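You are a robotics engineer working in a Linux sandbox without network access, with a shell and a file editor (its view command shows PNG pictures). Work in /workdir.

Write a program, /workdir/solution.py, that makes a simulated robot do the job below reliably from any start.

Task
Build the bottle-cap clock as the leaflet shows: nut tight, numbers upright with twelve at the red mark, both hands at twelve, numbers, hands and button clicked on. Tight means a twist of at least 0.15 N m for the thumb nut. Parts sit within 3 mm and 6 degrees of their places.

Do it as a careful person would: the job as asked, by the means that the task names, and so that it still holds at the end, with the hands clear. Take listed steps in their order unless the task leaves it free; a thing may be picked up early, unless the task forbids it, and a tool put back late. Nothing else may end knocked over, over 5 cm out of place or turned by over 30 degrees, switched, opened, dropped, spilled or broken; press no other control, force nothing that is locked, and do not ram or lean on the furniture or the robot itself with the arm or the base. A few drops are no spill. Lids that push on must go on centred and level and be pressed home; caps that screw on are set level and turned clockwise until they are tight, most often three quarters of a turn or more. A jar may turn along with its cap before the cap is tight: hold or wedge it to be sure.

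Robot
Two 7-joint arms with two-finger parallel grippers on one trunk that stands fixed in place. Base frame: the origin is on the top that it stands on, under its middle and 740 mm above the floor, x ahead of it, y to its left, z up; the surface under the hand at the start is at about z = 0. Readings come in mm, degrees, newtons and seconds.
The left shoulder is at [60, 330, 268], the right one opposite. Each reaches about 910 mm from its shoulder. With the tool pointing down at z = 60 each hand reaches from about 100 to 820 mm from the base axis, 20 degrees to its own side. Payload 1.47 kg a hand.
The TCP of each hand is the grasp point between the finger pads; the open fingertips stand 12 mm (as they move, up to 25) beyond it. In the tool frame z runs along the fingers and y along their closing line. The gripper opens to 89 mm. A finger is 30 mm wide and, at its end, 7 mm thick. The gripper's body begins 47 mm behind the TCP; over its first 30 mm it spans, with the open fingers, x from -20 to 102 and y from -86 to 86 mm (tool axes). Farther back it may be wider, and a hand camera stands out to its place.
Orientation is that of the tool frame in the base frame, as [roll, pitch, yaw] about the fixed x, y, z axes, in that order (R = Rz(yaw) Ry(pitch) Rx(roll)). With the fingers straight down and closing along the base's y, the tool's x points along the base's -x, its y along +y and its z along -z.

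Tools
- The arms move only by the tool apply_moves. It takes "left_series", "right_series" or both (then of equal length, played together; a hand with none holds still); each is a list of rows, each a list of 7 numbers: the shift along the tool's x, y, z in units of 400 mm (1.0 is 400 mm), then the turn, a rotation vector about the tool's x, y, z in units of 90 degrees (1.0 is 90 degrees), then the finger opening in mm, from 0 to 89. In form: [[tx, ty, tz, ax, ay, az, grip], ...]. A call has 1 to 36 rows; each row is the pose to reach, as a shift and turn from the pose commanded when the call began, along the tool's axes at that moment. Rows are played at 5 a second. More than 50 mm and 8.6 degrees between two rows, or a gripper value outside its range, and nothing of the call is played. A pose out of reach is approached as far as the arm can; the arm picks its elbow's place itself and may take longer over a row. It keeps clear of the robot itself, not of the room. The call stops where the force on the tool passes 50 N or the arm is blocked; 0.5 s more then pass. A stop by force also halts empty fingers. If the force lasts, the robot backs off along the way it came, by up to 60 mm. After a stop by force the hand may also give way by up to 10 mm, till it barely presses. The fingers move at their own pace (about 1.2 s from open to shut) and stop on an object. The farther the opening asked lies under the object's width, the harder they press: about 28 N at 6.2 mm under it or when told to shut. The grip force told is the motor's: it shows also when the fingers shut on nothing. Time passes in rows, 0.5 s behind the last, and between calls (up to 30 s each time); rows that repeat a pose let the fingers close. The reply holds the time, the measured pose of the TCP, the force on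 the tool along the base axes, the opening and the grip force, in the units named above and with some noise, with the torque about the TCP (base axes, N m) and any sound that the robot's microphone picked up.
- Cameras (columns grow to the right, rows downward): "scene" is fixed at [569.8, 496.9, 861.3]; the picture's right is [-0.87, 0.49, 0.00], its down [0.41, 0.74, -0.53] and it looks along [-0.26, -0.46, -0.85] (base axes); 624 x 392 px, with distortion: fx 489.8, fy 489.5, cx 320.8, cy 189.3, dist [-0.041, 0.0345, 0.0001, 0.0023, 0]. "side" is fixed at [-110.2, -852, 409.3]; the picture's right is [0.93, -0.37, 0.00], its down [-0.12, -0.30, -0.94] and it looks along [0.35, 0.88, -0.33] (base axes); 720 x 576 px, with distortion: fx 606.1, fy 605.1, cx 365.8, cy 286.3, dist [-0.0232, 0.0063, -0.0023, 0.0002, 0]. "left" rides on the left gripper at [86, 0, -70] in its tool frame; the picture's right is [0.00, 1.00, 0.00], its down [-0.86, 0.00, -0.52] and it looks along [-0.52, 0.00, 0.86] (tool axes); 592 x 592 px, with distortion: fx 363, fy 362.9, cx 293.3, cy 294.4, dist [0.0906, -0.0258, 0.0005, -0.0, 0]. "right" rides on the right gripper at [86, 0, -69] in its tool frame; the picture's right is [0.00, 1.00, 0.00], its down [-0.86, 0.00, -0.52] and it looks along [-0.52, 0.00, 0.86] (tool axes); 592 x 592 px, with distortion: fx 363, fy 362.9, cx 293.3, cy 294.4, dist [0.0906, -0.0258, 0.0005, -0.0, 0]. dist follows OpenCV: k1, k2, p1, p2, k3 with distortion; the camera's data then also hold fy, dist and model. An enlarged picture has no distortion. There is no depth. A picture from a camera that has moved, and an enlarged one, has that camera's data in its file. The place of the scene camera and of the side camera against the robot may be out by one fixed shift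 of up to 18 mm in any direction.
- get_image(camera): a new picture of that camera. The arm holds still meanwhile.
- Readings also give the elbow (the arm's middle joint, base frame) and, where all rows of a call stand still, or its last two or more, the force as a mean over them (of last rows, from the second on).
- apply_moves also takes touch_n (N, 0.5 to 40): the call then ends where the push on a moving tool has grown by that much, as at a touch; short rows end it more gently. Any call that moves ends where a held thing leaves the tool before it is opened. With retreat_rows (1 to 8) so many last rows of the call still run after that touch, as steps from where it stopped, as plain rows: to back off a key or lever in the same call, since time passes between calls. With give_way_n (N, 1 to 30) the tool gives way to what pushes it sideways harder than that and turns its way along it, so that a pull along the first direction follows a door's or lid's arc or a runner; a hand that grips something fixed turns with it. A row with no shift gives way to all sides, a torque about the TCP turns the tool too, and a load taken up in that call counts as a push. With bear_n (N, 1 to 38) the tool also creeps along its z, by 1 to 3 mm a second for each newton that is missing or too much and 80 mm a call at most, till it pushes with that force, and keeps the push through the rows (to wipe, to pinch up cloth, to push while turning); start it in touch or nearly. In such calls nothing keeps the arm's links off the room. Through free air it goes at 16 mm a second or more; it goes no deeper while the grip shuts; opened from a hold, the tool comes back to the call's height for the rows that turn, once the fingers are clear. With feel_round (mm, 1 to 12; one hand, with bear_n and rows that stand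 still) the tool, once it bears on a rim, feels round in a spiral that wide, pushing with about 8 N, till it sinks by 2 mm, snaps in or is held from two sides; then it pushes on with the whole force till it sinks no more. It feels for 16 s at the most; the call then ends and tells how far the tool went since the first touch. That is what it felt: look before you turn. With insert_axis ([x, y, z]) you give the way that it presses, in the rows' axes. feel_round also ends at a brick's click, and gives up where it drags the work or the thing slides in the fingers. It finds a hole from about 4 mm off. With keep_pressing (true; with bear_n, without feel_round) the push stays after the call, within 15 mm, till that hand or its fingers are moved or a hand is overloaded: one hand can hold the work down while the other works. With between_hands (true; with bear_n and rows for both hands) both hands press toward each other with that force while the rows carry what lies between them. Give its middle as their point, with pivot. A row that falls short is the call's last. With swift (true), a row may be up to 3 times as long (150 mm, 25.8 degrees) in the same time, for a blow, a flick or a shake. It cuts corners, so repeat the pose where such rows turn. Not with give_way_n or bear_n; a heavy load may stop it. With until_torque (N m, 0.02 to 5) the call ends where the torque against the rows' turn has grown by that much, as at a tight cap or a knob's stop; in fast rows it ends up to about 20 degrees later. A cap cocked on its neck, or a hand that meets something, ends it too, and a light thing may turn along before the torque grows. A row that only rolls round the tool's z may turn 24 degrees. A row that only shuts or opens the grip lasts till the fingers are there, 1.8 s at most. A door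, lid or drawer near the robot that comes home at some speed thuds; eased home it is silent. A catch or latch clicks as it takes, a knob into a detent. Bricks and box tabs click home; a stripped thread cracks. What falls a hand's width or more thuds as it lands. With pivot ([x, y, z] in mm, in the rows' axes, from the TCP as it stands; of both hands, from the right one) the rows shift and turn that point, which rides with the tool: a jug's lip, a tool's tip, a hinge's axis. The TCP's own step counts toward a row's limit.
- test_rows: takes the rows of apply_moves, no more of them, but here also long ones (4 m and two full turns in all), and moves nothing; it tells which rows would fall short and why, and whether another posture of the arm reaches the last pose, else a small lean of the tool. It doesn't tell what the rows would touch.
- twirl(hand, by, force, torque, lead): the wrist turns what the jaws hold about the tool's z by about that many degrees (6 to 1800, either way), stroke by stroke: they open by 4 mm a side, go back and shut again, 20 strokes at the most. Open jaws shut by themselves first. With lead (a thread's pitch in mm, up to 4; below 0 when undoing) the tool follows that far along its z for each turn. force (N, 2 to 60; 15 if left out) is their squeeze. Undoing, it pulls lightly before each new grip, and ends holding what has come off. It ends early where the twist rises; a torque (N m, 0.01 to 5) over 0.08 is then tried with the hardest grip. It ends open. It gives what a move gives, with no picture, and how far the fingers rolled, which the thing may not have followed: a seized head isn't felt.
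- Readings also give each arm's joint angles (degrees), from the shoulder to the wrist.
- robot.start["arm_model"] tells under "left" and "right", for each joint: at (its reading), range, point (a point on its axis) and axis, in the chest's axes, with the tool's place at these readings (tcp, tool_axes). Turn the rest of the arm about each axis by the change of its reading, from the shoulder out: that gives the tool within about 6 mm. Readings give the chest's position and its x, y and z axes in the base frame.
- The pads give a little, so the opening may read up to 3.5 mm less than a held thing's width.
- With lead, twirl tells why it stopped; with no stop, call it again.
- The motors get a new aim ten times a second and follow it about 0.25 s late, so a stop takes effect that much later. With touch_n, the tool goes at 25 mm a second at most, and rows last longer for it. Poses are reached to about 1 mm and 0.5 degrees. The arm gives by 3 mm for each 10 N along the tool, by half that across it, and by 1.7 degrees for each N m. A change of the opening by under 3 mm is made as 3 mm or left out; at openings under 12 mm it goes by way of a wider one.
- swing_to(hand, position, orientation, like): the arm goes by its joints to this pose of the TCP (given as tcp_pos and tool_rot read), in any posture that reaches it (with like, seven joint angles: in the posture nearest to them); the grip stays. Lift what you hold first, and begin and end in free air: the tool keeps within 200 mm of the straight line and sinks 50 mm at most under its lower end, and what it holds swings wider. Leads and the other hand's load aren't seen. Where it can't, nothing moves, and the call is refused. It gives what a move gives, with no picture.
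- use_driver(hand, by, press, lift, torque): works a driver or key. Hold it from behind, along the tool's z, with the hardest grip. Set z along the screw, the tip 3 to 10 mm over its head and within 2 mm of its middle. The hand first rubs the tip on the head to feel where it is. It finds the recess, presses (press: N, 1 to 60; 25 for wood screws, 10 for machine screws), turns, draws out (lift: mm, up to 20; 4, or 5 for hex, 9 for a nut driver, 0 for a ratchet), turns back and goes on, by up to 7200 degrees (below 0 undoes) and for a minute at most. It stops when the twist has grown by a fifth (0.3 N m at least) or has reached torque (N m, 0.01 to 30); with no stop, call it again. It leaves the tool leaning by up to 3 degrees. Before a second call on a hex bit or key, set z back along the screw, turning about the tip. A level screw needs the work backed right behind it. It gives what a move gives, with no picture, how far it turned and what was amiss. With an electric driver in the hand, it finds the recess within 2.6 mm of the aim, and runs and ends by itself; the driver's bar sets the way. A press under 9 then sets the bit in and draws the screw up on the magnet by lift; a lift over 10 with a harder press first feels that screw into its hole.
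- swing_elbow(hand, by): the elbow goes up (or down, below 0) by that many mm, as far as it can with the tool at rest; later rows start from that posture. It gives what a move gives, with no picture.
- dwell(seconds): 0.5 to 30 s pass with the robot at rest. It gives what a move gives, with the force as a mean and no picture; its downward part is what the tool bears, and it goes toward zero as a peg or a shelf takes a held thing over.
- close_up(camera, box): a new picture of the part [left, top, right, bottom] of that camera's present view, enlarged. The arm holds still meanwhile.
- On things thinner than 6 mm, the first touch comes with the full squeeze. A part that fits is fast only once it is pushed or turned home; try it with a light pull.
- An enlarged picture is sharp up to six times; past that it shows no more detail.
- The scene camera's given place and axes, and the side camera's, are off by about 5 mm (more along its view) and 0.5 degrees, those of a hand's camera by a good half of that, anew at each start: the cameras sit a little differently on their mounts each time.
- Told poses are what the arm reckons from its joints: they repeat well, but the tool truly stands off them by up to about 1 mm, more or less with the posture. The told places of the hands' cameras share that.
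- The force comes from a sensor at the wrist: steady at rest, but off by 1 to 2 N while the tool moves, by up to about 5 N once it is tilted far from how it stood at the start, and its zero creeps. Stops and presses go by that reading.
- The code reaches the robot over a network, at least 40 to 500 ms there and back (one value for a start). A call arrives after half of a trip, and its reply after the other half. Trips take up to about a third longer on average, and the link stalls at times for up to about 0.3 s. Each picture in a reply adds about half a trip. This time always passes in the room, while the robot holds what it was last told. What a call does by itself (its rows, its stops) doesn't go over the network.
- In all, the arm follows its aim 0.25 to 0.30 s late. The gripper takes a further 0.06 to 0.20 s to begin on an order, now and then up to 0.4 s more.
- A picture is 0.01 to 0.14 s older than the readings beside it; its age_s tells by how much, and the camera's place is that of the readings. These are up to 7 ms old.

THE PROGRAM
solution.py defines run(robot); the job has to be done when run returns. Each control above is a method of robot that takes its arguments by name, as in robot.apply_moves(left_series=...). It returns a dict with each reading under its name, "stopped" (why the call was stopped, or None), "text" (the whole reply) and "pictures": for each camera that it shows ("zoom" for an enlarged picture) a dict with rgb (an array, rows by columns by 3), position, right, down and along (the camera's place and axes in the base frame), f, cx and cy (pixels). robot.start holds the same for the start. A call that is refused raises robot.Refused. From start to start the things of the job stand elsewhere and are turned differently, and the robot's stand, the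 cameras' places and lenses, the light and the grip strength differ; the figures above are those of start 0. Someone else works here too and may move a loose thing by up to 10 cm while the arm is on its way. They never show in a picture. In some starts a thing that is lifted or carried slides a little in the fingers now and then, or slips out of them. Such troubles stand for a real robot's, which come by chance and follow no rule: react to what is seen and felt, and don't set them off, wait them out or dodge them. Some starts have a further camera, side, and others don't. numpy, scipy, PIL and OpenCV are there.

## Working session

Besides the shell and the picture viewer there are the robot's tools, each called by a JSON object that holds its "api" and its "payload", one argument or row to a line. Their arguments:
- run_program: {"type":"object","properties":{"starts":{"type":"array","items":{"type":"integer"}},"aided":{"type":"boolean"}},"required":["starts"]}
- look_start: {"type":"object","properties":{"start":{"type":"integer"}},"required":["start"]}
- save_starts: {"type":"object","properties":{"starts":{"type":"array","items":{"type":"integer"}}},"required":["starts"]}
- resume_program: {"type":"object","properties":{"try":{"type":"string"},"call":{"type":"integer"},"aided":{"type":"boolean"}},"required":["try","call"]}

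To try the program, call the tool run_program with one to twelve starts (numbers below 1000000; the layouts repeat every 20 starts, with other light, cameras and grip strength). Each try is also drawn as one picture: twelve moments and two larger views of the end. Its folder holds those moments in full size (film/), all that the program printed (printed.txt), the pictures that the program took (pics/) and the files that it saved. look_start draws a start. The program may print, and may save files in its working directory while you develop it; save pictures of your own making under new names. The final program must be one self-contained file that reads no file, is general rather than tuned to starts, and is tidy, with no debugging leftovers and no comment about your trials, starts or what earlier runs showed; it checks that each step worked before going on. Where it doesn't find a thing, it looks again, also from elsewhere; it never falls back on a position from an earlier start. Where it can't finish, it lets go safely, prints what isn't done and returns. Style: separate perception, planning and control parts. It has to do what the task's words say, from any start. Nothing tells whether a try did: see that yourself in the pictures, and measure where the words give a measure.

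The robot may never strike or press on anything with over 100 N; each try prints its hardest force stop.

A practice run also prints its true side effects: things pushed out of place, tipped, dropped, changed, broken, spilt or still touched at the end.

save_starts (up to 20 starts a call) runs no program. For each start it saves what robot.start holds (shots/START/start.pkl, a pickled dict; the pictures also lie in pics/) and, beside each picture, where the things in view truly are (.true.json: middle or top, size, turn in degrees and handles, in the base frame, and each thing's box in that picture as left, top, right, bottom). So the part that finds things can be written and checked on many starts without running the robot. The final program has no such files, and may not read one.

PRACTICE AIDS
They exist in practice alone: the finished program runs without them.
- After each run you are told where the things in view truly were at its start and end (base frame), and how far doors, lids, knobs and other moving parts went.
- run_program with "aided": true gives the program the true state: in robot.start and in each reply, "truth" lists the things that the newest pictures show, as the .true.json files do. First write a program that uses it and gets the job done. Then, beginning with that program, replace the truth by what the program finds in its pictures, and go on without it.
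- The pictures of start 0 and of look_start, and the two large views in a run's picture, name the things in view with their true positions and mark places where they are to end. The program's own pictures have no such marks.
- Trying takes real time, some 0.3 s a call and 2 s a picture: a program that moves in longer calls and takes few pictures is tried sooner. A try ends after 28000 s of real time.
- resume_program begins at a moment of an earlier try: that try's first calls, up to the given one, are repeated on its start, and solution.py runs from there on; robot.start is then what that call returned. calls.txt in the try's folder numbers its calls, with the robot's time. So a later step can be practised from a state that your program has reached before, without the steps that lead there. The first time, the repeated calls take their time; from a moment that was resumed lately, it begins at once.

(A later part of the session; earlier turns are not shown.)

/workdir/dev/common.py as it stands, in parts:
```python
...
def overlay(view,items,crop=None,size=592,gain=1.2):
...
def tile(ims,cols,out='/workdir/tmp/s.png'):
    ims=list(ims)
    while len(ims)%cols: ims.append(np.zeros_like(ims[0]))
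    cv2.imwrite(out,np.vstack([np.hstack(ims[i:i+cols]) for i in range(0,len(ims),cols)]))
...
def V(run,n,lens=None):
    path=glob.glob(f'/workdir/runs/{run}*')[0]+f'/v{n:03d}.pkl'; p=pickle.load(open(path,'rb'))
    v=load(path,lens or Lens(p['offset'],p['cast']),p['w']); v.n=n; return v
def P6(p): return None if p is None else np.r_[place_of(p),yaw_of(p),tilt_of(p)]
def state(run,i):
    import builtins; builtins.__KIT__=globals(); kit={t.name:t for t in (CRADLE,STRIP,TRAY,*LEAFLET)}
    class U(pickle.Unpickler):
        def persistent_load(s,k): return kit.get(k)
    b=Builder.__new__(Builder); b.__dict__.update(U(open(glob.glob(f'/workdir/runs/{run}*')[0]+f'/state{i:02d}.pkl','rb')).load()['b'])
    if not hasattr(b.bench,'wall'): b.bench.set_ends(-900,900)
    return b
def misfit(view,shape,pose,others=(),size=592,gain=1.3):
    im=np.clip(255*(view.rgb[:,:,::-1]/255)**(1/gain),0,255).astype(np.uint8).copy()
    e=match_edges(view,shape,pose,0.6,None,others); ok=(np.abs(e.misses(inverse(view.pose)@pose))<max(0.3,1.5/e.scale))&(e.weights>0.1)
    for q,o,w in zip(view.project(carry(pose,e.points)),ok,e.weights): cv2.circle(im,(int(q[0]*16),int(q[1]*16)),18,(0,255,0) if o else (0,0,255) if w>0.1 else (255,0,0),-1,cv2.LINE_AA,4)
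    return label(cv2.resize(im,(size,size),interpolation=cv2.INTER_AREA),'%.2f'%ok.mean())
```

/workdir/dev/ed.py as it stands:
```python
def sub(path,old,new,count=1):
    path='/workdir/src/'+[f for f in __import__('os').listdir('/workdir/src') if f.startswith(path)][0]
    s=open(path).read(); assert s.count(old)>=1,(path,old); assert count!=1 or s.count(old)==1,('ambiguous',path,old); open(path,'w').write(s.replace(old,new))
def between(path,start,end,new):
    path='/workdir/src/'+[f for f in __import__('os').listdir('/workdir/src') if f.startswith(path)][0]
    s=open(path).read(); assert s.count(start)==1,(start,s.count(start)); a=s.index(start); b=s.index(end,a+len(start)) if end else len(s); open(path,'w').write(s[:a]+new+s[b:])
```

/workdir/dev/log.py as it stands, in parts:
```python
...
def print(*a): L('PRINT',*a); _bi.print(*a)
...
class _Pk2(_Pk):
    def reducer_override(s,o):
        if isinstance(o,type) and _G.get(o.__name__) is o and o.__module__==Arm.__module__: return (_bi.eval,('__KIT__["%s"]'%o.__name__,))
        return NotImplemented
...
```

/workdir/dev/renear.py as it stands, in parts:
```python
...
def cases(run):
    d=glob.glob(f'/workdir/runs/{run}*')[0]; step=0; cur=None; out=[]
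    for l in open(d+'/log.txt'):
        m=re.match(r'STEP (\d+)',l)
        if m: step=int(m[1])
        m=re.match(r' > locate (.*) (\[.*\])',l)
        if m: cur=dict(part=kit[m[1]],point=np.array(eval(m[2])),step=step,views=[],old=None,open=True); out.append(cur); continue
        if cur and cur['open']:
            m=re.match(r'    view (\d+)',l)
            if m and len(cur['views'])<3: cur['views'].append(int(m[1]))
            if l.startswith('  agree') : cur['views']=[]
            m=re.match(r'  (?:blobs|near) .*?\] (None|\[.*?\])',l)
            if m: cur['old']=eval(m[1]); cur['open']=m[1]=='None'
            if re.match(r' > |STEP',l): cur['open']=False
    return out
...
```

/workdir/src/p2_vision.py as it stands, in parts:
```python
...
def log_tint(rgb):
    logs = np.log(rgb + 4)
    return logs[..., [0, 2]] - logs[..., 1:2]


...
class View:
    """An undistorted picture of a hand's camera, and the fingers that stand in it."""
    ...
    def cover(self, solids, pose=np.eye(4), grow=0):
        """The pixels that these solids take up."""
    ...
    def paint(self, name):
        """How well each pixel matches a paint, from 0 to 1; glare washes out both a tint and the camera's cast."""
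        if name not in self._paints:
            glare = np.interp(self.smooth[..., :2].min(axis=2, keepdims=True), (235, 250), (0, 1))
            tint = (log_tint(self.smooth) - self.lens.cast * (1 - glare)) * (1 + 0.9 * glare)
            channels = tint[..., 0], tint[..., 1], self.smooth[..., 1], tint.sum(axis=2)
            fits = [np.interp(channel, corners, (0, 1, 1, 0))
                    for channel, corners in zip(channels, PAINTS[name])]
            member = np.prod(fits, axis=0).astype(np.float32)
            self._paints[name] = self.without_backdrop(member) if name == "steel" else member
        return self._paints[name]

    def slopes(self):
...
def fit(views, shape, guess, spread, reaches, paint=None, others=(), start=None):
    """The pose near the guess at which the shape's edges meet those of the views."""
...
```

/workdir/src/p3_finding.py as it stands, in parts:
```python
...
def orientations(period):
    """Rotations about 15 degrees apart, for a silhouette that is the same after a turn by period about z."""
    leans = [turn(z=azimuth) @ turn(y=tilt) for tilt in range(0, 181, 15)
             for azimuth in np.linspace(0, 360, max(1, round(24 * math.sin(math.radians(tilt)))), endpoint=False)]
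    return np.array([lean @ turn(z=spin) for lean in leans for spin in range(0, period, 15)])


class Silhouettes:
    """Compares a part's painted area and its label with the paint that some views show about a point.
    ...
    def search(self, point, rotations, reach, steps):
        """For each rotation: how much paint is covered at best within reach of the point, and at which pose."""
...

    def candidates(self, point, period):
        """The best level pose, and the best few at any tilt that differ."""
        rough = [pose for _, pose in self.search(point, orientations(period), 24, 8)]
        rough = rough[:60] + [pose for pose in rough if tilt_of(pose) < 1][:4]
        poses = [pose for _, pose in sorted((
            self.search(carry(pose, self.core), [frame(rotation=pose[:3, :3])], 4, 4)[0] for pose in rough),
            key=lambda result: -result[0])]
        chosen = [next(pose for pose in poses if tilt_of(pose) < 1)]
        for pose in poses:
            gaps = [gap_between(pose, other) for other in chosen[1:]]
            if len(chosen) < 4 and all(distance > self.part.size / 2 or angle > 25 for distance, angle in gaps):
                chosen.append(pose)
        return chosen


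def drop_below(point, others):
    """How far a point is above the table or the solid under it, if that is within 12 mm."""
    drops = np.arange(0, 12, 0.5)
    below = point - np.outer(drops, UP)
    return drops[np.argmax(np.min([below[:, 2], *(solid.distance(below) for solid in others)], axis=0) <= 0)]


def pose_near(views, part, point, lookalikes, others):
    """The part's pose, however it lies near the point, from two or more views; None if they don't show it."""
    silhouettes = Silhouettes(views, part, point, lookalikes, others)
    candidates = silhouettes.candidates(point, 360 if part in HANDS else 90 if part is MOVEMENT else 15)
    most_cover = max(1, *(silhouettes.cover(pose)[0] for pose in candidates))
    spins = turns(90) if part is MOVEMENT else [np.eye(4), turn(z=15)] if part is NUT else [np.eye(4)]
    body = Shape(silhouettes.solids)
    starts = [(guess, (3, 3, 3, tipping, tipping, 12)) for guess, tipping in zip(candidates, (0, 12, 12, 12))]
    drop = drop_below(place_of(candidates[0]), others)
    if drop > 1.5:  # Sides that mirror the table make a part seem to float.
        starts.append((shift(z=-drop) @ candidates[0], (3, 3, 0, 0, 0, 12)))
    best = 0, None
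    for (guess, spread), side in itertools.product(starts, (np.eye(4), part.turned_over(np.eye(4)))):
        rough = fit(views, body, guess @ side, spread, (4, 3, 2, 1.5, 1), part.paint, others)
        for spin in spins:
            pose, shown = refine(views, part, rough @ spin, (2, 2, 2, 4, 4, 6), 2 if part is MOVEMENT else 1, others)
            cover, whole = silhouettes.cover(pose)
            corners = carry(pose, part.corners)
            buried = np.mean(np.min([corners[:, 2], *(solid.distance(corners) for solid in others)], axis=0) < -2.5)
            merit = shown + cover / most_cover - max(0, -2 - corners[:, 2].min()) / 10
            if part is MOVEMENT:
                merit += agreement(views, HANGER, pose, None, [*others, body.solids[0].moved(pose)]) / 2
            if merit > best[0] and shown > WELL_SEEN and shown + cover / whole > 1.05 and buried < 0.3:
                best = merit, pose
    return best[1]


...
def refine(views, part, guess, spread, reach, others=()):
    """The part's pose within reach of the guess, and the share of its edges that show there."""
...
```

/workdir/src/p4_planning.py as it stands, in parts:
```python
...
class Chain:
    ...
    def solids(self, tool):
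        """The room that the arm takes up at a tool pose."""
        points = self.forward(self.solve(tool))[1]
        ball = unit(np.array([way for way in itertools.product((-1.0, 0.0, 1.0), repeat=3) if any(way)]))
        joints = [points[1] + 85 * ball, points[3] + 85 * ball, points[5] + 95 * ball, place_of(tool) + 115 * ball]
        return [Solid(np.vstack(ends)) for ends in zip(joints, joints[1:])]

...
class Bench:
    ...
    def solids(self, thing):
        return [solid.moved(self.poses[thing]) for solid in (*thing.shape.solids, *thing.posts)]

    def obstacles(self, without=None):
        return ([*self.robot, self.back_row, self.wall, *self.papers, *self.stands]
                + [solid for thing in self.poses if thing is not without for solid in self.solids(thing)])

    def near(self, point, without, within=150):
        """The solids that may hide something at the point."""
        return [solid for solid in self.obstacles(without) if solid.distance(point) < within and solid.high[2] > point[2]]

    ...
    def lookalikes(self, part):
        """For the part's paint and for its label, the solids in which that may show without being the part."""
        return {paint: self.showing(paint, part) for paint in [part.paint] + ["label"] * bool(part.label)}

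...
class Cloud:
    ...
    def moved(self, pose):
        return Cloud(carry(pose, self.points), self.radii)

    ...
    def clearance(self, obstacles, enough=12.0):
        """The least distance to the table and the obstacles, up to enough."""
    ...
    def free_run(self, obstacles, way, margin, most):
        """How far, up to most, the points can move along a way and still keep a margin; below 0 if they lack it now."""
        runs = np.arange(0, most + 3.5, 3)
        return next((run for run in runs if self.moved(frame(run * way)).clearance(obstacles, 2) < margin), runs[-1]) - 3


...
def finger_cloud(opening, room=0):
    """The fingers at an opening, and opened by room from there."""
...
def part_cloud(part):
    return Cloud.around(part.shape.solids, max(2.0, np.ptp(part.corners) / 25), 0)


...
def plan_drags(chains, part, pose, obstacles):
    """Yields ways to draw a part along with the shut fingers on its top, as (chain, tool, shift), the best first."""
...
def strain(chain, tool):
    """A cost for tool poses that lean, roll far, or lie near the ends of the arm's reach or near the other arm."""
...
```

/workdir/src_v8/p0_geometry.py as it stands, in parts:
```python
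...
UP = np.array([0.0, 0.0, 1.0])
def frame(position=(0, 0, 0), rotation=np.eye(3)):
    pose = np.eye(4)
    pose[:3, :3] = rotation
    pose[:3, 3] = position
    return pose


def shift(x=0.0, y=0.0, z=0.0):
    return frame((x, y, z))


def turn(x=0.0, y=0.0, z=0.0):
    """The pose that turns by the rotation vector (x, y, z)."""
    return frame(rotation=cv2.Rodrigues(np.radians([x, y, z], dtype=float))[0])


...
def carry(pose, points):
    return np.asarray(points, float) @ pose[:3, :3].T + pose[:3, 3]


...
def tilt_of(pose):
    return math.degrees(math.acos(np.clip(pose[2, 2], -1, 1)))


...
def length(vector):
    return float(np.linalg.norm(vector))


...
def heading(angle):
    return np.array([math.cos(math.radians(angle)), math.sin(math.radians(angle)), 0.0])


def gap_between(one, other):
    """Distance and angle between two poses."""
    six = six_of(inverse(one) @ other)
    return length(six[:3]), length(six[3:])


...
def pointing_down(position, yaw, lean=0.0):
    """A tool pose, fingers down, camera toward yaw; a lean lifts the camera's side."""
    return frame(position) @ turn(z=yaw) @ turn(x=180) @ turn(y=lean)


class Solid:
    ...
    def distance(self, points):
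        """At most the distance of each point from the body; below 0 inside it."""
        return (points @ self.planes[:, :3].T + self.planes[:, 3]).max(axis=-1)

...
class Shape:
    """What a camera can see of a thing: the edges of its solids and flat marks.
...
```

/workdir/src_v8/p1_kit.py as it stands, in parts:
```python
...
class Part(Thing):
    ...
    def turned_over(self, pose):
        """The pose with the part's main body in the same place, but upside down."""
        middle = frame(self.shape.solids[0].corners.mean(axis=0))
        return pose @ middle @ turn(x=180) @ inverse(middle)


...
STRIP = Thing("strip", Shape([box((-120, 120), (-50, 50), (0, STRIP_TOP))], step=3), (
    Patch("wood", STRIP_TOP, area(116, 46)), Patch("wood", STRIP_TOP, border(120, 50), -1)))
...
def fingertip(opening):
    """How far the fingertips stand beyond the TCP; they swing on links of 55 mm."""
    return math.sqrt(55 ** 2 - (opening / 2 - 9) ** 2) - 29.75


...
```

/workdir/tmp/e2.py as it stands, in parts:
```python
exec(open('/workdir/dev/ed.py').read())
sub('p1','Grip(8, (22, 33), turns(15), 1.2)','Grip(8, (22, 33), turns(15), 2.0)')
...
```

View /workdir/tmp/s.png

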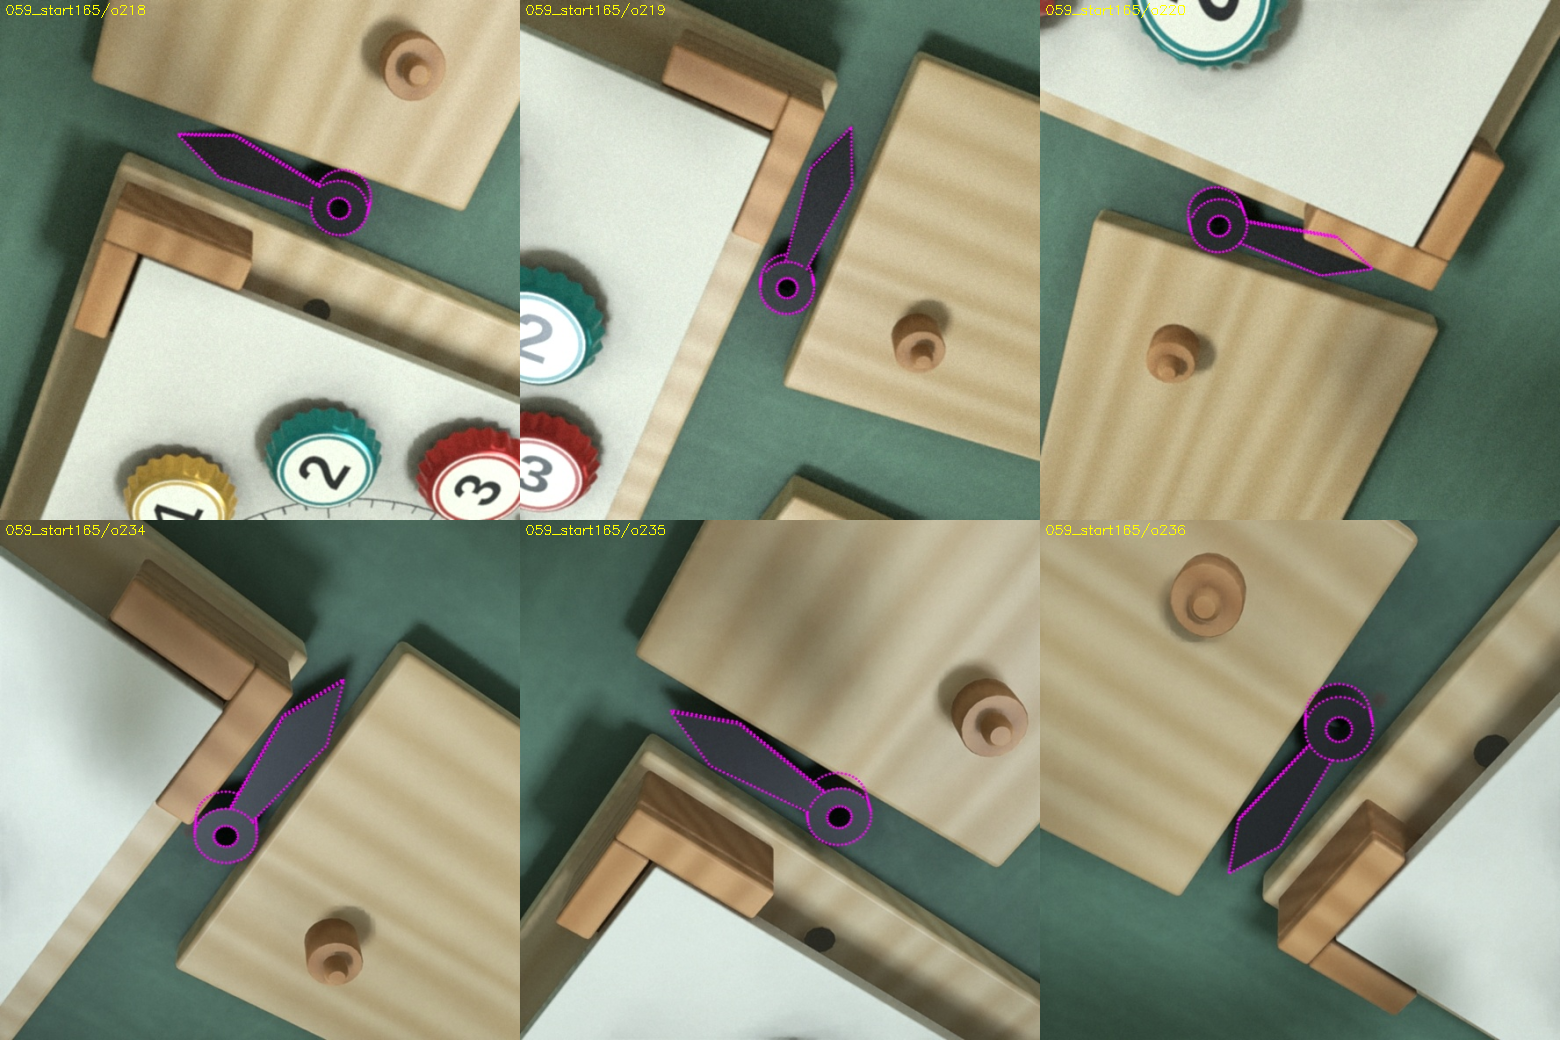

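```bash
cd /workdir && cat > dev/dbgnear.py <<'EOF'
exec(open('/workdir/dev/renear.py').read().split("if __name__")[0])
def case(run,name,k=0):
    c=[c for c in cases(run) if c['part'].name==name and c['step']>3][k]
    b=state(run,c['step']).bench; part=c['part']; b.poses.pop(part,None)
    views=[V(run,n) for n in c['views']]
    return part,c['point'],b,views
def explain(run,name,k=0):
    part,point,b,views=case(run,name,k); others=b.near(point-5*UP,part); look=b.lookalikes(part)
    S=Silhouettes(views,part,point,look,others)
    cands=S.candidates(point,360); body=Shape(S.solids); ims=[]
    for v in views: ims.append(overlay(v,[],size=400))
    for v in views: ims.append(cv2.resize(np.dstack([np.uint8(255*v.paint(part.paint))]*3),(400,400)))
    best=(0,None)
    for g,t in zip(cands,(0,12,12,12)):
        print('cand',P6(g),np.round(S.cover(g)))
        for side in (np.eye(4),part.turned_over(np.eye(4))):
            r=fit(views,body,g@side,(3,3,3,t,t,12),(4,3,2,1.5,1),part.paint,others)
            p,sh=refine(views,part,r,(2,2,2,4,4,6),1,others); c,w=S.cover(p)
            print('    ',P6(p),round(sh,2),round(c/w,2))
            if sh+c/w>best[0]: best=sh+c/w,p
    for v in views: ims.append(misfit(v,part.shape,best[1],others,400))
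    return ims
if __name__=='__main__':
    ims=explain(sys.argv[1],sys.argv[2],int(sys.argv[3]) if len(sys.argv)>3 else 0); tile(ims,3)
EOF
python3 dev/dbgnear.py 059_start162 "hour hand"
```

```text
cand [354.07 -53.92  36.5   15.     0.  ] [ 518. 1057.]
     [353.35 -55.71  35.51  15.4    0.36] 0.29 0.49
     [354.74 -55.74  44.86  16.17 177.71] 0.28 0.48
cand [353.07 -54.    44.39  13.06 150.  ] [535. 986.]
     [353.92 -52.55  46.99  11.36 135.78] 0.39 0.58
     [351.47 -55.96  34.23   5.33  21.33] 0.4 0.34
cand [354.86 -54.92  45.16  15.5  165.  ] [ 532. 1051.]
     [353.17 -53.87  44.54  12.31 157.53] 0.31 0.53
     [352.4  -55.47  37.02  24.12  21.83] 0.37 0.48
cand [353.57 -55.06  37.94  15.49  15.  ] [ 529. 1049.]
     [353.72 -55.14  36.6   13.8   10.05] 0.35 0.5
     [354.26 -56.48  44.56  15.5  167.64] 0.34 0.5
```

View /workdir/tmp/s.png

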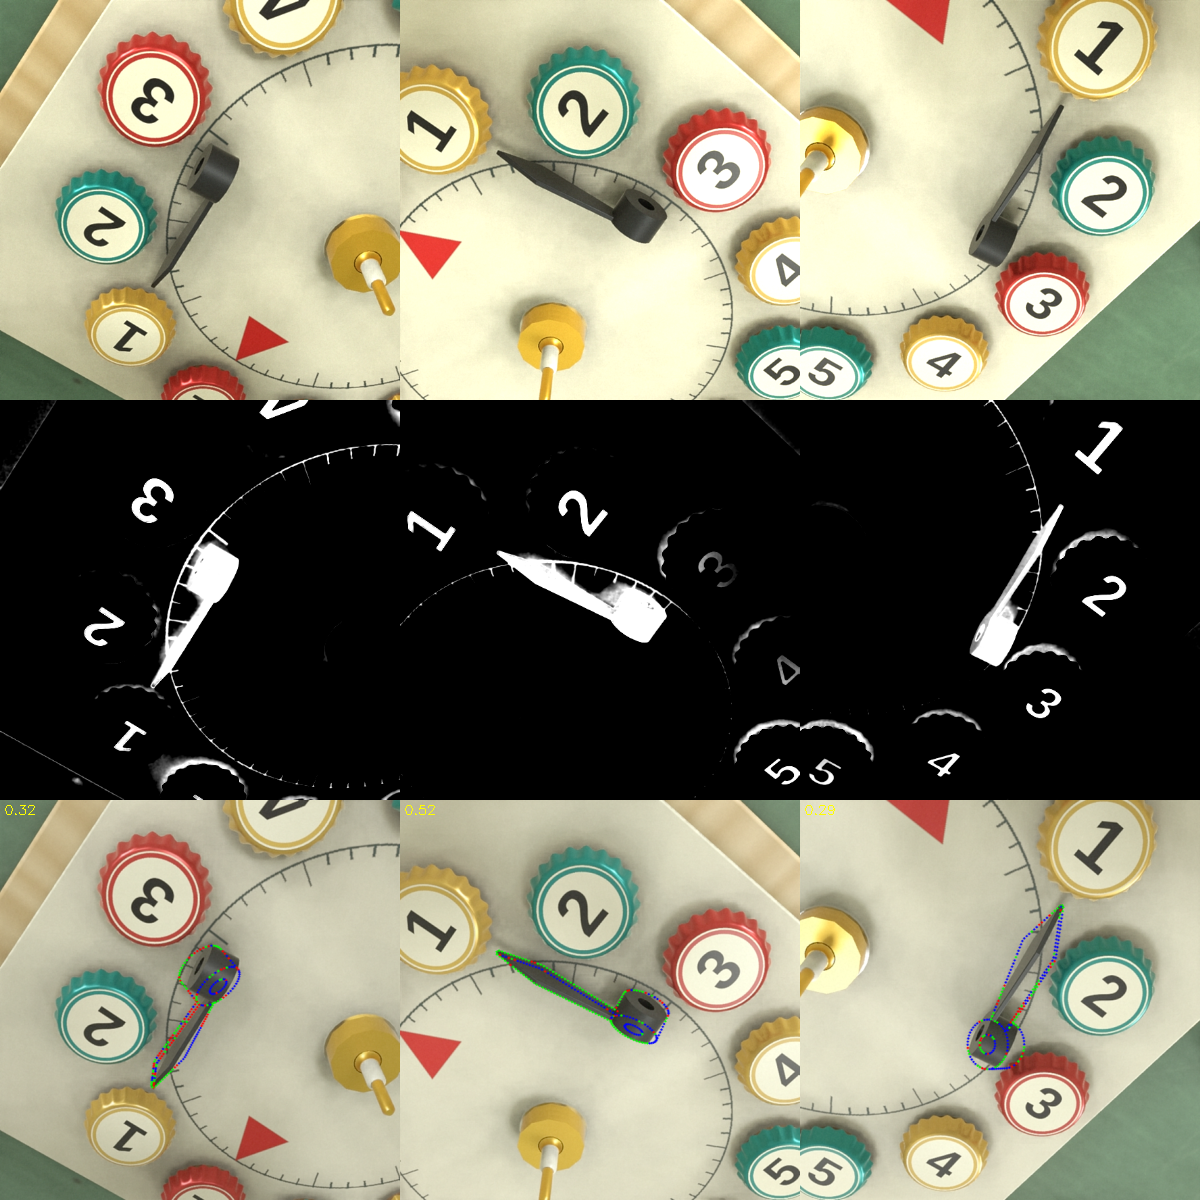

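```bash
cd /workdir && python3 dev/dbgnear.py 059_start178 "hour hand"
```

```text
cand [ 437.04 -136.48    4.5    90.      0.  ] [-104. 1090.]
     [ 437.21 -137.5    -0.19  118.18    4.31] 0.23 -0.13
     [ 436.88 -138.1     8.85  104.21  175.65] 0.22 -0.11
cand [ 439.19 -135.      8.87   24.44   75.  ] [ 73. 555.]
     [ 437.35 -134.28    7.38   18.5    81.93] 0.41 0.08
     [ 437.23 -143.19    8.38   22.48  100.17] 0.37 0.01
cand [ 438.58 -134.34    8.87  116.43   75.  ] [ 70. 556.]
     [ 437.36 -134.21    6.86  129.33   80.63] 0.33 0.13
     [ 437.39 -142.74    8.88  113.23  110.06] 0.32 0.02
cand [ 437.69 -142.71    9.2    47.92  105.  ] [ 42. 601.]
     [ 437.06 -143.01    9.78   37.68  110.22] 0.35 0.14
     [ 437.41 -134.28    7.27   24.18   81.83] 0.41 0.09
```

View /workdir/tmp/s.png

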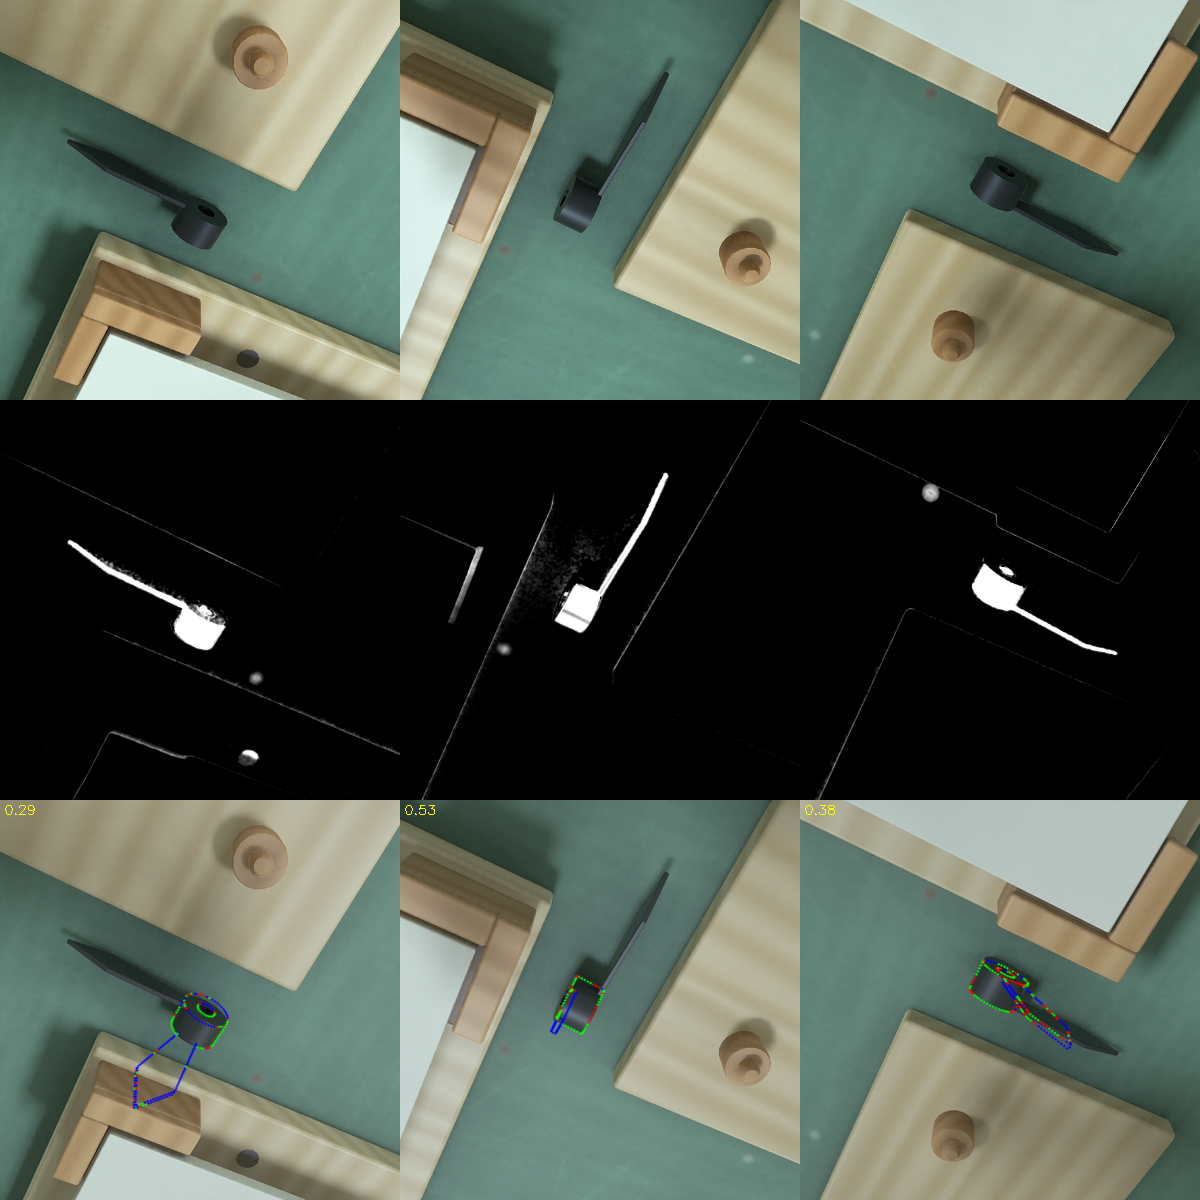

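```bash
cd /workdir && cat > tmp/q.py <<'EOF'
exec(open('/workdir/dev/dbgnear.py').read().split("if __name__")[0])
part,point,b,views=case('059_start178','hour hand')
k=592/400
for v,pts in zip(views,[dict(blade=(120,168),blade2=(150,182),hubface=(208,205),shadow=(130,160),shadow2=(175,225),table=(300,230),dark=(60,290)),dict(blade=(245,120),shadow=(185,175),table=(330,150),dark=(130,130)),dict(blade=(270,228),blade2=(245,214),hubface=(200,165),shadow=(240,190),table=(330,210))]):
    for n,(x,y) in pts.items():
        c=v.smooth[int(y*k),int(x*k)]; print(v.n,n,c,log_tint(c)-v.lens.cast)
ims=[]
for v in views:
    t=log_tint(v.smooth)-v.lens.cast
    ims+= [np.dstack([np.uint8(np.clip(v.smooth[...,1]*2.5,0,255))]*3), np.dstack([np.uint8(np.clip((t[...,0]+0.5)*400,0,255))]*3), np.dstack([np.uint8(np.clip((t[...,1]+0.5)*400,0,255))]*3)]
tile([cv2.resize(i,(450,450)) for i in ims],3)
EOF
python3 tmp/q.py
```

```text
Traceback (most recent call last):
  File "/workdir/tmp/q.py", line 1, in <module>
    exec(open('/workdir/dev/dbgnear.py').read().split("if __name__")[0])
    ~~~~^^^^^^^^^^^^^^^^^^^^^^^^^^^^^^^^^^^^^^^^^^^^^^^^^^^^^^^^^^^^^^^^
  File "<string>", line 1
    exec(open('/workdir/dev/renear.py').read().split("
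                                                     ^
SyntaxError: unterminated string literal (detected at line 1)
```

View /workdir/tmp/s.png

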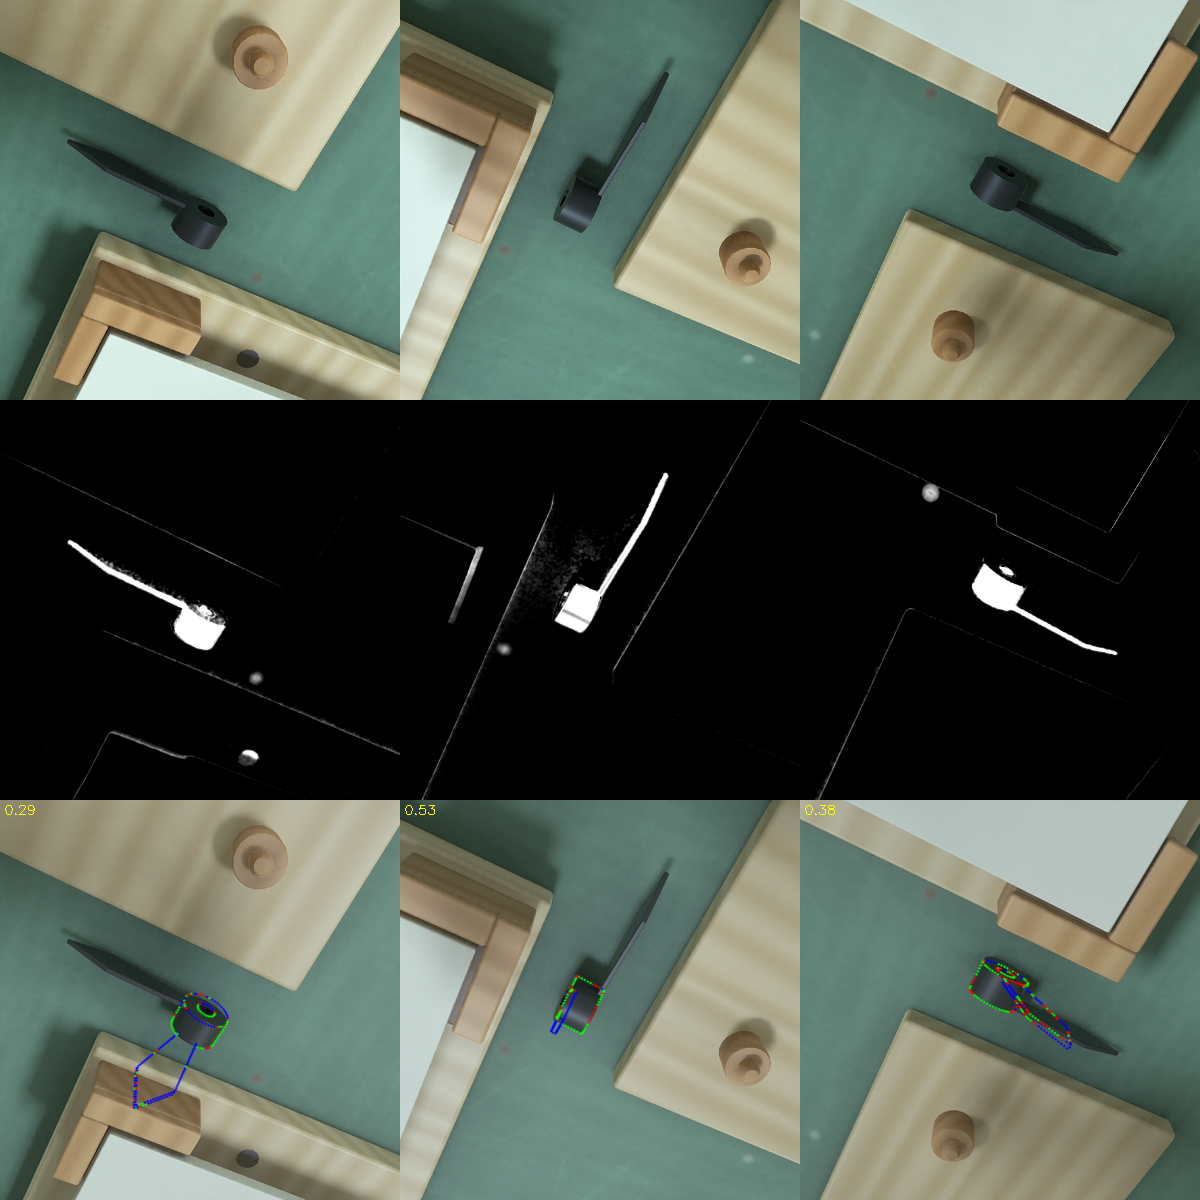

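```bash
cd /workdir && sed -i '1s/.*/__name__="lib"; exec(open("\/workdir\/dev\/dbgnear.py").read())/' tmp/q.py && python3 tmp/q.py
```

```text
184 blade [18.05 25.77 22.48] [-0.18 -0.19]
184 blade2 [16.38 24.29 21.1 ] [-0.21 -0.19]
184 hubface [21.83 31.66 27.53] [-0.2 -0.2]
184 shadow [35.   50.72 45.58] [-0.22 -0.17]
184 shadow2 [18.67 24.8  22.41] [-0.12 -0.16]
184 table [ 86.15 123.61 111.43] [-0.23 -0.18]
184 dark [30.06 43.65 33.49] [-0.21 -0.31]
185 blade [32.27 37.97 39.63] [-0.02 -0.04]
185 shadow [17.   25.07 19.01] [-0.2  -0.31]
185 table [164.49 160.31 133.07] [ 0.15 -0.26]
185 dark [94.23 82.05 57.14] [ 0.25 -0.42]
186 blade [18.75 29.28 25.12] [-0.26 -0.21]
186 blade2 [18.3  28.47 24.52] [-0.25 -0.2 ]
186 hubface [13.28 18.77 15.74] [-0.15 -0.22]
186 shadow [41.48 60.92 54.5 ] [-0.23 -0.18]
186 table [59.69 89.42 78.59] [-0.26 -0.2 ]
```

```bash
cd /workdir && cp -r src src_v9 && df -h . | tail -1; du -sh runs; for d in runs/*; do n=$(ls $d/v*.pkl 2>/dev/null | wc -l); [ $n -gt 0 ] && echo -n "$(basename $d):$n "; done
```

```text
/dev/vda        252G   67G   15G  83% /
65G	runs
010_start5:13 012_start5:18 013_start5:26 014_start5:15 015_start5:2 016_start5:8 018_start5:59 020_start5:67 021_start5:32 022_start5:23 023_start20:13 023_start23:13 023_start24:206 023_start26:13 023_start27:28 023_start37:20 024_start24:6 025_start40:188 025_start43:135 025_start46:19 025_start47:155 025_start48:180 025_start49:171 025_start52:157 025_start57:92 029_start40:19 030_start40:18 031_start63:112 031_start66:177 031_start69:170 031_start70:208 031_start76:40 031_start77:186 032_start69:11 033_start69:15 034_start69:23 035_start69:42 036_start69:57 037_start21:157 037_start33:154 037_start38:163 037_start39:208 038_start69:323 039_start69:32 040_start82:93 040_start91:187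 040_start94:14 040_start95:101 041_start82:19 042_start82:22 043_start82:33 044_start95:16 045_start91:20 046_start103:356 046_start106:473 046_start108:168 046_start109:166 046_start110:155 046_start114:186 046_start116:160 046_start117:196 047_start114:38 048_start114:5 049_start106:33 050_start103:34 051_start114:12 052_start82:24 053_start120:162 053_start121:148 053_start122:147 053_start123:173 053_start124:187 053_start125:149 053_start126:202 053_start127:39 053_start129:168 053_start134:197 053_start136:160 053_start137:172 054_start127:50 055_start143:171 055_start146:188 055_start147:155 055_start148:152 055_start150:196 055_start151:219 055_start152:157 055_start153:151 055_start155:160 055_start157:209 055_start158:185 055_start159:150 056_start151:16 057_start151:22 058_start150:15 059_start160:280 059_start161:264 059_start162:331 059_start164:248 059_start165:309 059_start167:370 059_start169:208 059_start172:272 059_start174:275 059_start176:236 059_start178:260 059_start179:266 
```

```bash
cd /workdir && d=runs/055_start150; du -sh $d $d/pics $d/film; du -ch $d/state*.pkl | tail -1; du -ch $d/v*.pkl | tail -1; du -ch $d/o*.jpg | tail -1; rm -rf runs/0[0-4]*/pics runs/05[0-8]*/pics; df -h . | tail -1
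```

```text
899M	runs/055_start150
584M	total
197M	total
18M	total
/dev/vda        252G   63G   20G  77% /
```

```bash
cd /workdir && cat > dev/shrink.py <<'EOF'
__name__="lib"; exec(open('/workdir/dev/renear.py').read())
import builtins
class Pk(pickle.Pickler):
    def persistent_id(s,o):
        if isinstance(o,Thing): return o.name
    def reducer_override(s,o):
        if isinstance(o,type) and globals().get(o.__name__) is o: return (builtins.eval,('__KIT__["%s"]'%o.__name__,))
        return NotImplemented
for d in sorted(glob.glob('/workdir/runs/*')):
    run=os.path.basename(d)
    if not sys.argv[1]<=run[:3]<=sys.argv[2] or not os.path.exists(d+'/log.txt'): continue
    try: cs=cases(run)
    except Exception: cs=[]
    need={c['step']+(c['step']==3) for c in cs}
    for f in glob.glob(d+'/state*.pkl'):
        i=int(f[-6:-4])
        if i in need and run[:3]>='031':
            if os.path.getsize(f)<3e6: continue
            try:
                b=state(run,i); Pk(open(f,'wb')).dump(dict(b=dict(bench=b.bench),i=i))
            except Exception as e: print(run,i,repr(e)[:80]); os.remove(f)
        else: os.remove(f)
EOF
python3 dev/shrink.py 000 058 2>&1 | tail -5; df -h . | tail -1
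cat >> dev/log.py <<'EOF'
def _view_get(self): return {**{k:v for k,v in self.__dict__.items() if k not in ('smooth','_paints')},'rgb':self.rgb.astype(np.uint8)}
def _view_set(self,d):
    self.__dict__.update(d); self.rgb=self.rgb.astype(np.float32); self.smooth=cv2.GaussianBlur(self.rgb,(0,0),1.0); self._paints={}
View.__getstate__=_view_get; View.__setstate__=_view_set
EOF
cat >> dev/common.py <<'EOF'
def _view_set(self,d):
    self.__dict__.update(d); self.rgb=self.rgb.astype(np.float32); self.smooth=cv2.GaussianBlur(self.rgb,(0,0),1.0); self._paints={}
View.__setstate__=_view_set
EOF
```

```text
/dev/vda        252G   27G   55G  34% /
```

```bash
cd /workdir && cat > tmp/e.py <<'EOF'
exec(open('dev/ed.py').read())
sub('p2','''            member = np.prod(fits, axis=0).astype(np.float32)
''','''            member = np.prod(fits, axis=0).astype(np.float32)
            if name == "black":  # An upright black face mirrors the table's tint, very dimly.
                member = np.maximum(member, np.interp(self.smooth.max(axis=2), (28, 40), (0.8, 0)), dtype=np.float32)
''')
between('p3','    def candidates(self, point, period):','def drop_below','''    def polished(self, pose, swing):
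        """The best cover within a few mm of a pose and a swing about each axis, and that pose."""
        tweaks = {*itertools.product((-swing, 0, swing), repeat=3)}
        return self.search(carry(pose, self.core), [turn(*tweak) @ frame(rotation=pose[:3, :3]) for tweak in tweaks], 4, 4)[0]

    def candidates(self, point, period):
        """The best level pose, the best one on its side, and the best few at any tilt that differ."""
        rough = [pose for _, pose in self.search(point, orientations(period), 24, 8)]
        upright = [self.polished(pose, 0) for pose in [pose for pose in rough if tilt_of(pose) < 1][:4]]
        sideways = [self.polished(pose, 6) for pose in [pose for pose in rough if abs(tilt_of(pose) - 90) < 1][:6]]
        chosen = [max(group, key=lambda result: result[0])[1] for group in (upright, sideways)]
        for _, pose in sorted((self.polished(pose, 0) for pose in rough[:60]), key=lambda result: -result[0]):
            gaps = [gap_between(pose, other) for other in chosen[2:]]
            if len(chosen) < 5 and all(distance > self.part.size / 2 or angle > 25 for distance, angle in gaps):
                chosen.append(pose)
        return chosen


''')
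sub('p3','zip(candidates, (0, 12, 12, 12))','zip(candidates, (0, 12, 12, 12, 12))')
EOF
python3 tmp/e.py; cat dev/ed.py; sed -i 's/zip(cands,(0,12,12,12))/zip(cands,(0,12,12,12,12))/' dev/dbgnear.py; sed -n '/def polished/,/^def drop_below/p' src/p3_finding.py | tail -8; python3 dev/dbgnear.py 059_start162 "hour hand"; python3 dev/dbgnear.py 059_start178 "hour hand"
```

```text
def sub(path,old,new,count=1):
    path='/workdir/src/'+[f for f in __import__('os').listdir('/workdir/src') if f.startswith(path)][0]
    s=open(path).read(); assert s.count(old)>=1,(path,old); assert count!=1 or s.count(old)==1,('ambiguous',path,old); open(path,'w').write(s.replace(old,new))
def between(path,start,end,new):
    path='/workdir/src/'+[f for f in __import__('os').listdir('/workdir/src') if f.startswith(path)][0]
    s=open(path).read(); assert s.count(start)==1,(start,s.count(start)); a=s.index(start); b=s.index(end,a+len(start)) if end else len(s); open(path,'w').write(s[:a]+new+s[b:])
        for _, pose in sorted((self.polished(pose, 0) for pose in rough[:60]), key=lambda result: -result[0]):
            gaps = [gap_between(pose, other) for other in chosen[2:]]
            if len(chosen) < 5 and all(distance > self.part.size / 2 or angle > 25 for distance, angle in gaps):
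                chosen.append(pose)
        return chosen


def drop_below(point, others):
cand [354.07 -53.92  36.5   15.     0.  ] [ 518. 1057.]
     [353.34 -55.67  35.48  15.34   0.55] 0.29 0.49
     [354.7  -55.76  44.83  16.26 177.14] 0.29 0.49
cand [353.94 -50.51  38.96   8.93  84.13] [536. 671.]
     [352.95 -50.25  40.9    8.67  90.01] 0.93 0.81
     [354.29 -59.18  40.97   7.69  90.26] 0.64 0.47
cand [353.07 -54.    44.39  13.06 150.  ] [536. 986.]
     [353.92 -52.54  46.99  11.36 135.79] 0.39 0.59
     [351.64 -55.92  34.94   6.26  22.41] 0.4 0.36
cand [354.86 -54.92  45.16  15.5  165.  ] [ 532. 1051.]
     [353.17 -53.87  44.53  12.29 157.54] 0.31 0.53
     [352.4  -55.47  37.04  24.28  21.9 ] 0.37 0.48
cand [353.57 -55.06  37.94  15.49  15.  ] [ 530. 1049.]
     [353.71 -55.17  36.84  13.86  10.21] 0.34 0.5
     [354.26 -56.47  44.55  15.49 167.65] 0.34 0.5
cand [ 439.02 -136.82    4.5   105.      0.  ] [  -8. 1075.]
     [ 437.87 -137.68    0.8   114.73    4.51] 0.24 -0.01
     [ 437.22 -137.6     9.92  102.    175.18] 0.27 -0.0
cand [ 436.56 -141.57   10.39   -6.32   96.29] [298. 669.]
     [ 436.99 -142.58    7.64   -3.05   89.69] 0.92 0.48
     [ 437.47 -133.6     7.65   -2.9    90.03] 0.48 0.15
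cand [ 436.79 -144.73    7.     -0.     90.  ] [241. 698.]
     [ 436.99 -142.58    7.64   -3.05   89.69] 0.93 0.48
     [ 437.47 -133.6     7.65   -2.9    90.03] 0.48 0.15
cand [ 436.55 -142.68    9.25   -4.29  120.  ] [207. 777.]
     [ 436.99 -142.58    7.64   -3.05   89.69] 0.93 0.48
     [ 436.62 -133.82    4.24   -5.43   61.99] 0.22 0.06
cand [ 438.03 -141.53   10.06   28.06  105.  ] [163. 619.]
     [ 438.22 -142.26    8.7    34.34  103.92] 0.39 0.28
     [ 437.36 -133.99    7.6    14.36   82.18] 0.35 0.28
```

```bash
cd /workdir && A=$(ls runs | grep -E '^(059|057|058)' | tr '\n' ',' | sed 's/,$//'); B=$(ls runs | grep -E '^(055|046|037|031)' | tr '\n' ',' | sed 's/,$//'); (OMP_NUM_THREADS=1 python3 dev/renear.py $A > tmp/regA.txt 2>&1 &); (OMP_NUM_THREADS=1 python3 dev/renear.py $B > tmp/regB.txt 2>&1 &); sleep 5; echo started
```

```text
started
```

```bash
cd /workdir && cat > tmp/e.py <<'EOF'
exec(open('dev/ed.py').read())
between('p4','    for angle in range(0, 360, 15):\n        way = heading(angle)','    for _, chain, tool, way in sorted(drags','''    for sector in np.arange(0, 360, 5).reshape(-1, 3)[:, (1, 0, 2)]:
        free, angle = max(((sliding.free_run(near, heading(angle), margin, 60), angle) for angle in sector), key=lambda run: run[0])
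        way = heading(angle)
        for spin, back, aside, lean in itertools.product((0, 90, 180, 270), (0, 1 / 3), (0, -1 / 5, 1 / 5), (0, 30)):
            touch = top + part.width * (aside * heading(angle + 90) - back * way)
            tool = pointing_down(touch, angle + spin, lean) @ shift(15 * bool(lean), 0, -fingertip(0))
            run = finger_cloud(0).moved(tool).free_run(near, way, 0.7, free) if free > 8 else 0
            room = min([40, *(solid.distance(body.mean(axis=0) + run * way) for solid in walls)])
            cost = (length(touch - top) - run - room) / 8
            drags += [(cost + strain(chain, tool), chain, tool, run * way) for chain in chains if run > 8]
''')
EOF
python3 tmp/e.py; cat > tmp/q.py <<'EOF'
__name__="lib"; exec(open("/workdir/dev/dbgnear.py").read())
B=state('059_start165',18)
for k in (0,2):
    part,point,b,views=case('059_start165','hour hand',k)
    pose=pose_near(views,part,point,b.lookalikes(part),b.near(point-5*UP,part)); print(P6(pose), P6(b.poses[STRIP]))
    t=time.process_time()
    for chain,tool,way in itertools.islice(plan_drags(B.chains,part,pose,b.obstacles(part)),8): print(chain.foot[1]>0,P6(tool),way)
    print(time.process_time()-t)
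EOF
python3 tmp/q.py
```

```text
[ 406.13 -179.32   10.1     1.99  168.14] [ 433.71 -307.26    0.    -85.83    0.  ]
True [ 405.33 -180.39   39.36  -85.    150.  ] [-59.77  -5.23   0.  ]
False [ 405.33 -180.39   39.36  -85.    150.  ] [-59.77  -5.23   0.  ]
True [ 405.6  -183.38   39.36  -85.    150.  ] [-59.77  -5.23   0.  ]
False [ 405.6  -183.38   39.36  -85.    150.  ] [-59.77  -5.23   0.  ]
True [ 410.32 -179.96   39.36  -85.    150.  ] [-59.77  -5.23   0.  ]
False [ 410.32 -179.96   39.36  -85.    150.  ] [-59.77  -5.23   0.  ]
True [ 410.58 -182.94   39.36  -85.    150.  ] [-59.77  -5.23   0.  ]
False [ 410.58 -182.94   39.36  -85.    150.  ] [-59.77  -5.23   0.  ]
1.0012369230000004
[ 416.32 -178.62    9.38    2.08  179.14] [ 433.71 -307.26    0.    -85.83    0.  ]
0.7560491230000004
```

```bash
cd /workdir && cat >> tmp/q.py <<'EOF'
obstacles=b.obstacles(part)
body = carry(pose, part.shape.solids[0].corners)
top = np.r_[body[:, :2].mean(axis=0), body[:, 2].max() - 1]
near = [solid for solid in obstacles if solid.distance(top) < 150]
sliding= part_cloud(part).moved(shift(z=1.5) @ pose); margin = min(sliding.clearance(near), 0) - 1
print(top,margin,[(a,sliding.free_run(near,heading(a),margin,60)) for a in range(0,360,5) if sliding.free_run(near,heading(a),margin,60)>8])
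for spin,back,aside,lean in itertools.product((0, 90, 180, 270), (0, 1 / 3,-1/3), (0, -1 / 5, 1 / 5), (0, 30)):
    angle=185;way=heading(angle)
    touch = top + part.width * (aside * heading(angle + 90) - back * way)
    tool = pointing_down(touch, angle + spin, lean) @ shift(15 * bool(lean), 0, -fingertip(0))
    c=finger_cloud(0).moved(tool)
    if c.clearance(near)>-1: print(spin,round(back,1),aside,lean,round(c.clearance(near),1),c.free_run(near,way,0.7,60))
EOF
python3 tmp/q.py | tail -n +11
```

```text
[ 416.32 -178.62    9.38    2.08  179.14] [ 433.71 -307.26    0.    -85.83    0.  ]
0.7037854039999996
[ 416.28 -178.56    8.49] -1 [(0, np.float64(42.0)), (5, np.float64(33.0)), (10, np.float64(15.0)), (15, np.float64(9.0)), (160, np.float64(9.0)), (165, np.float64(9.0)), (170, np.float64(15.0)), (175, np.float64(36.0)), (180, np.float64(60.0)), (185, np.float64(60.0)), (190, np.float64(30.0)), (195, np.float64(15.0)), (200, np.float64(9.0)), (345, np.float64(9.0)), (350, np.float64(12.0)), (355, np.float64(18.0))]
0 0 0.2 30 -0.6 -3.0
0 -0.3 0.2 0 -0.7 -3.0
0 -0.3 0.2 30 -0.5 -3.0
90 0 0 30 -0.9 -3.0
90 -0.3 0 30 -0.3 -3.0
90 -0.3 0.2 30 0.1 -3.0
180 0 0.2 30 -0.4 -3.0
180 -0.3 0.2 0 -0.7 -3.0
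180 -0.3 0.2 30 -0.5 -3.0
270 -0.3 0.2 30 0.4 -3.0
```

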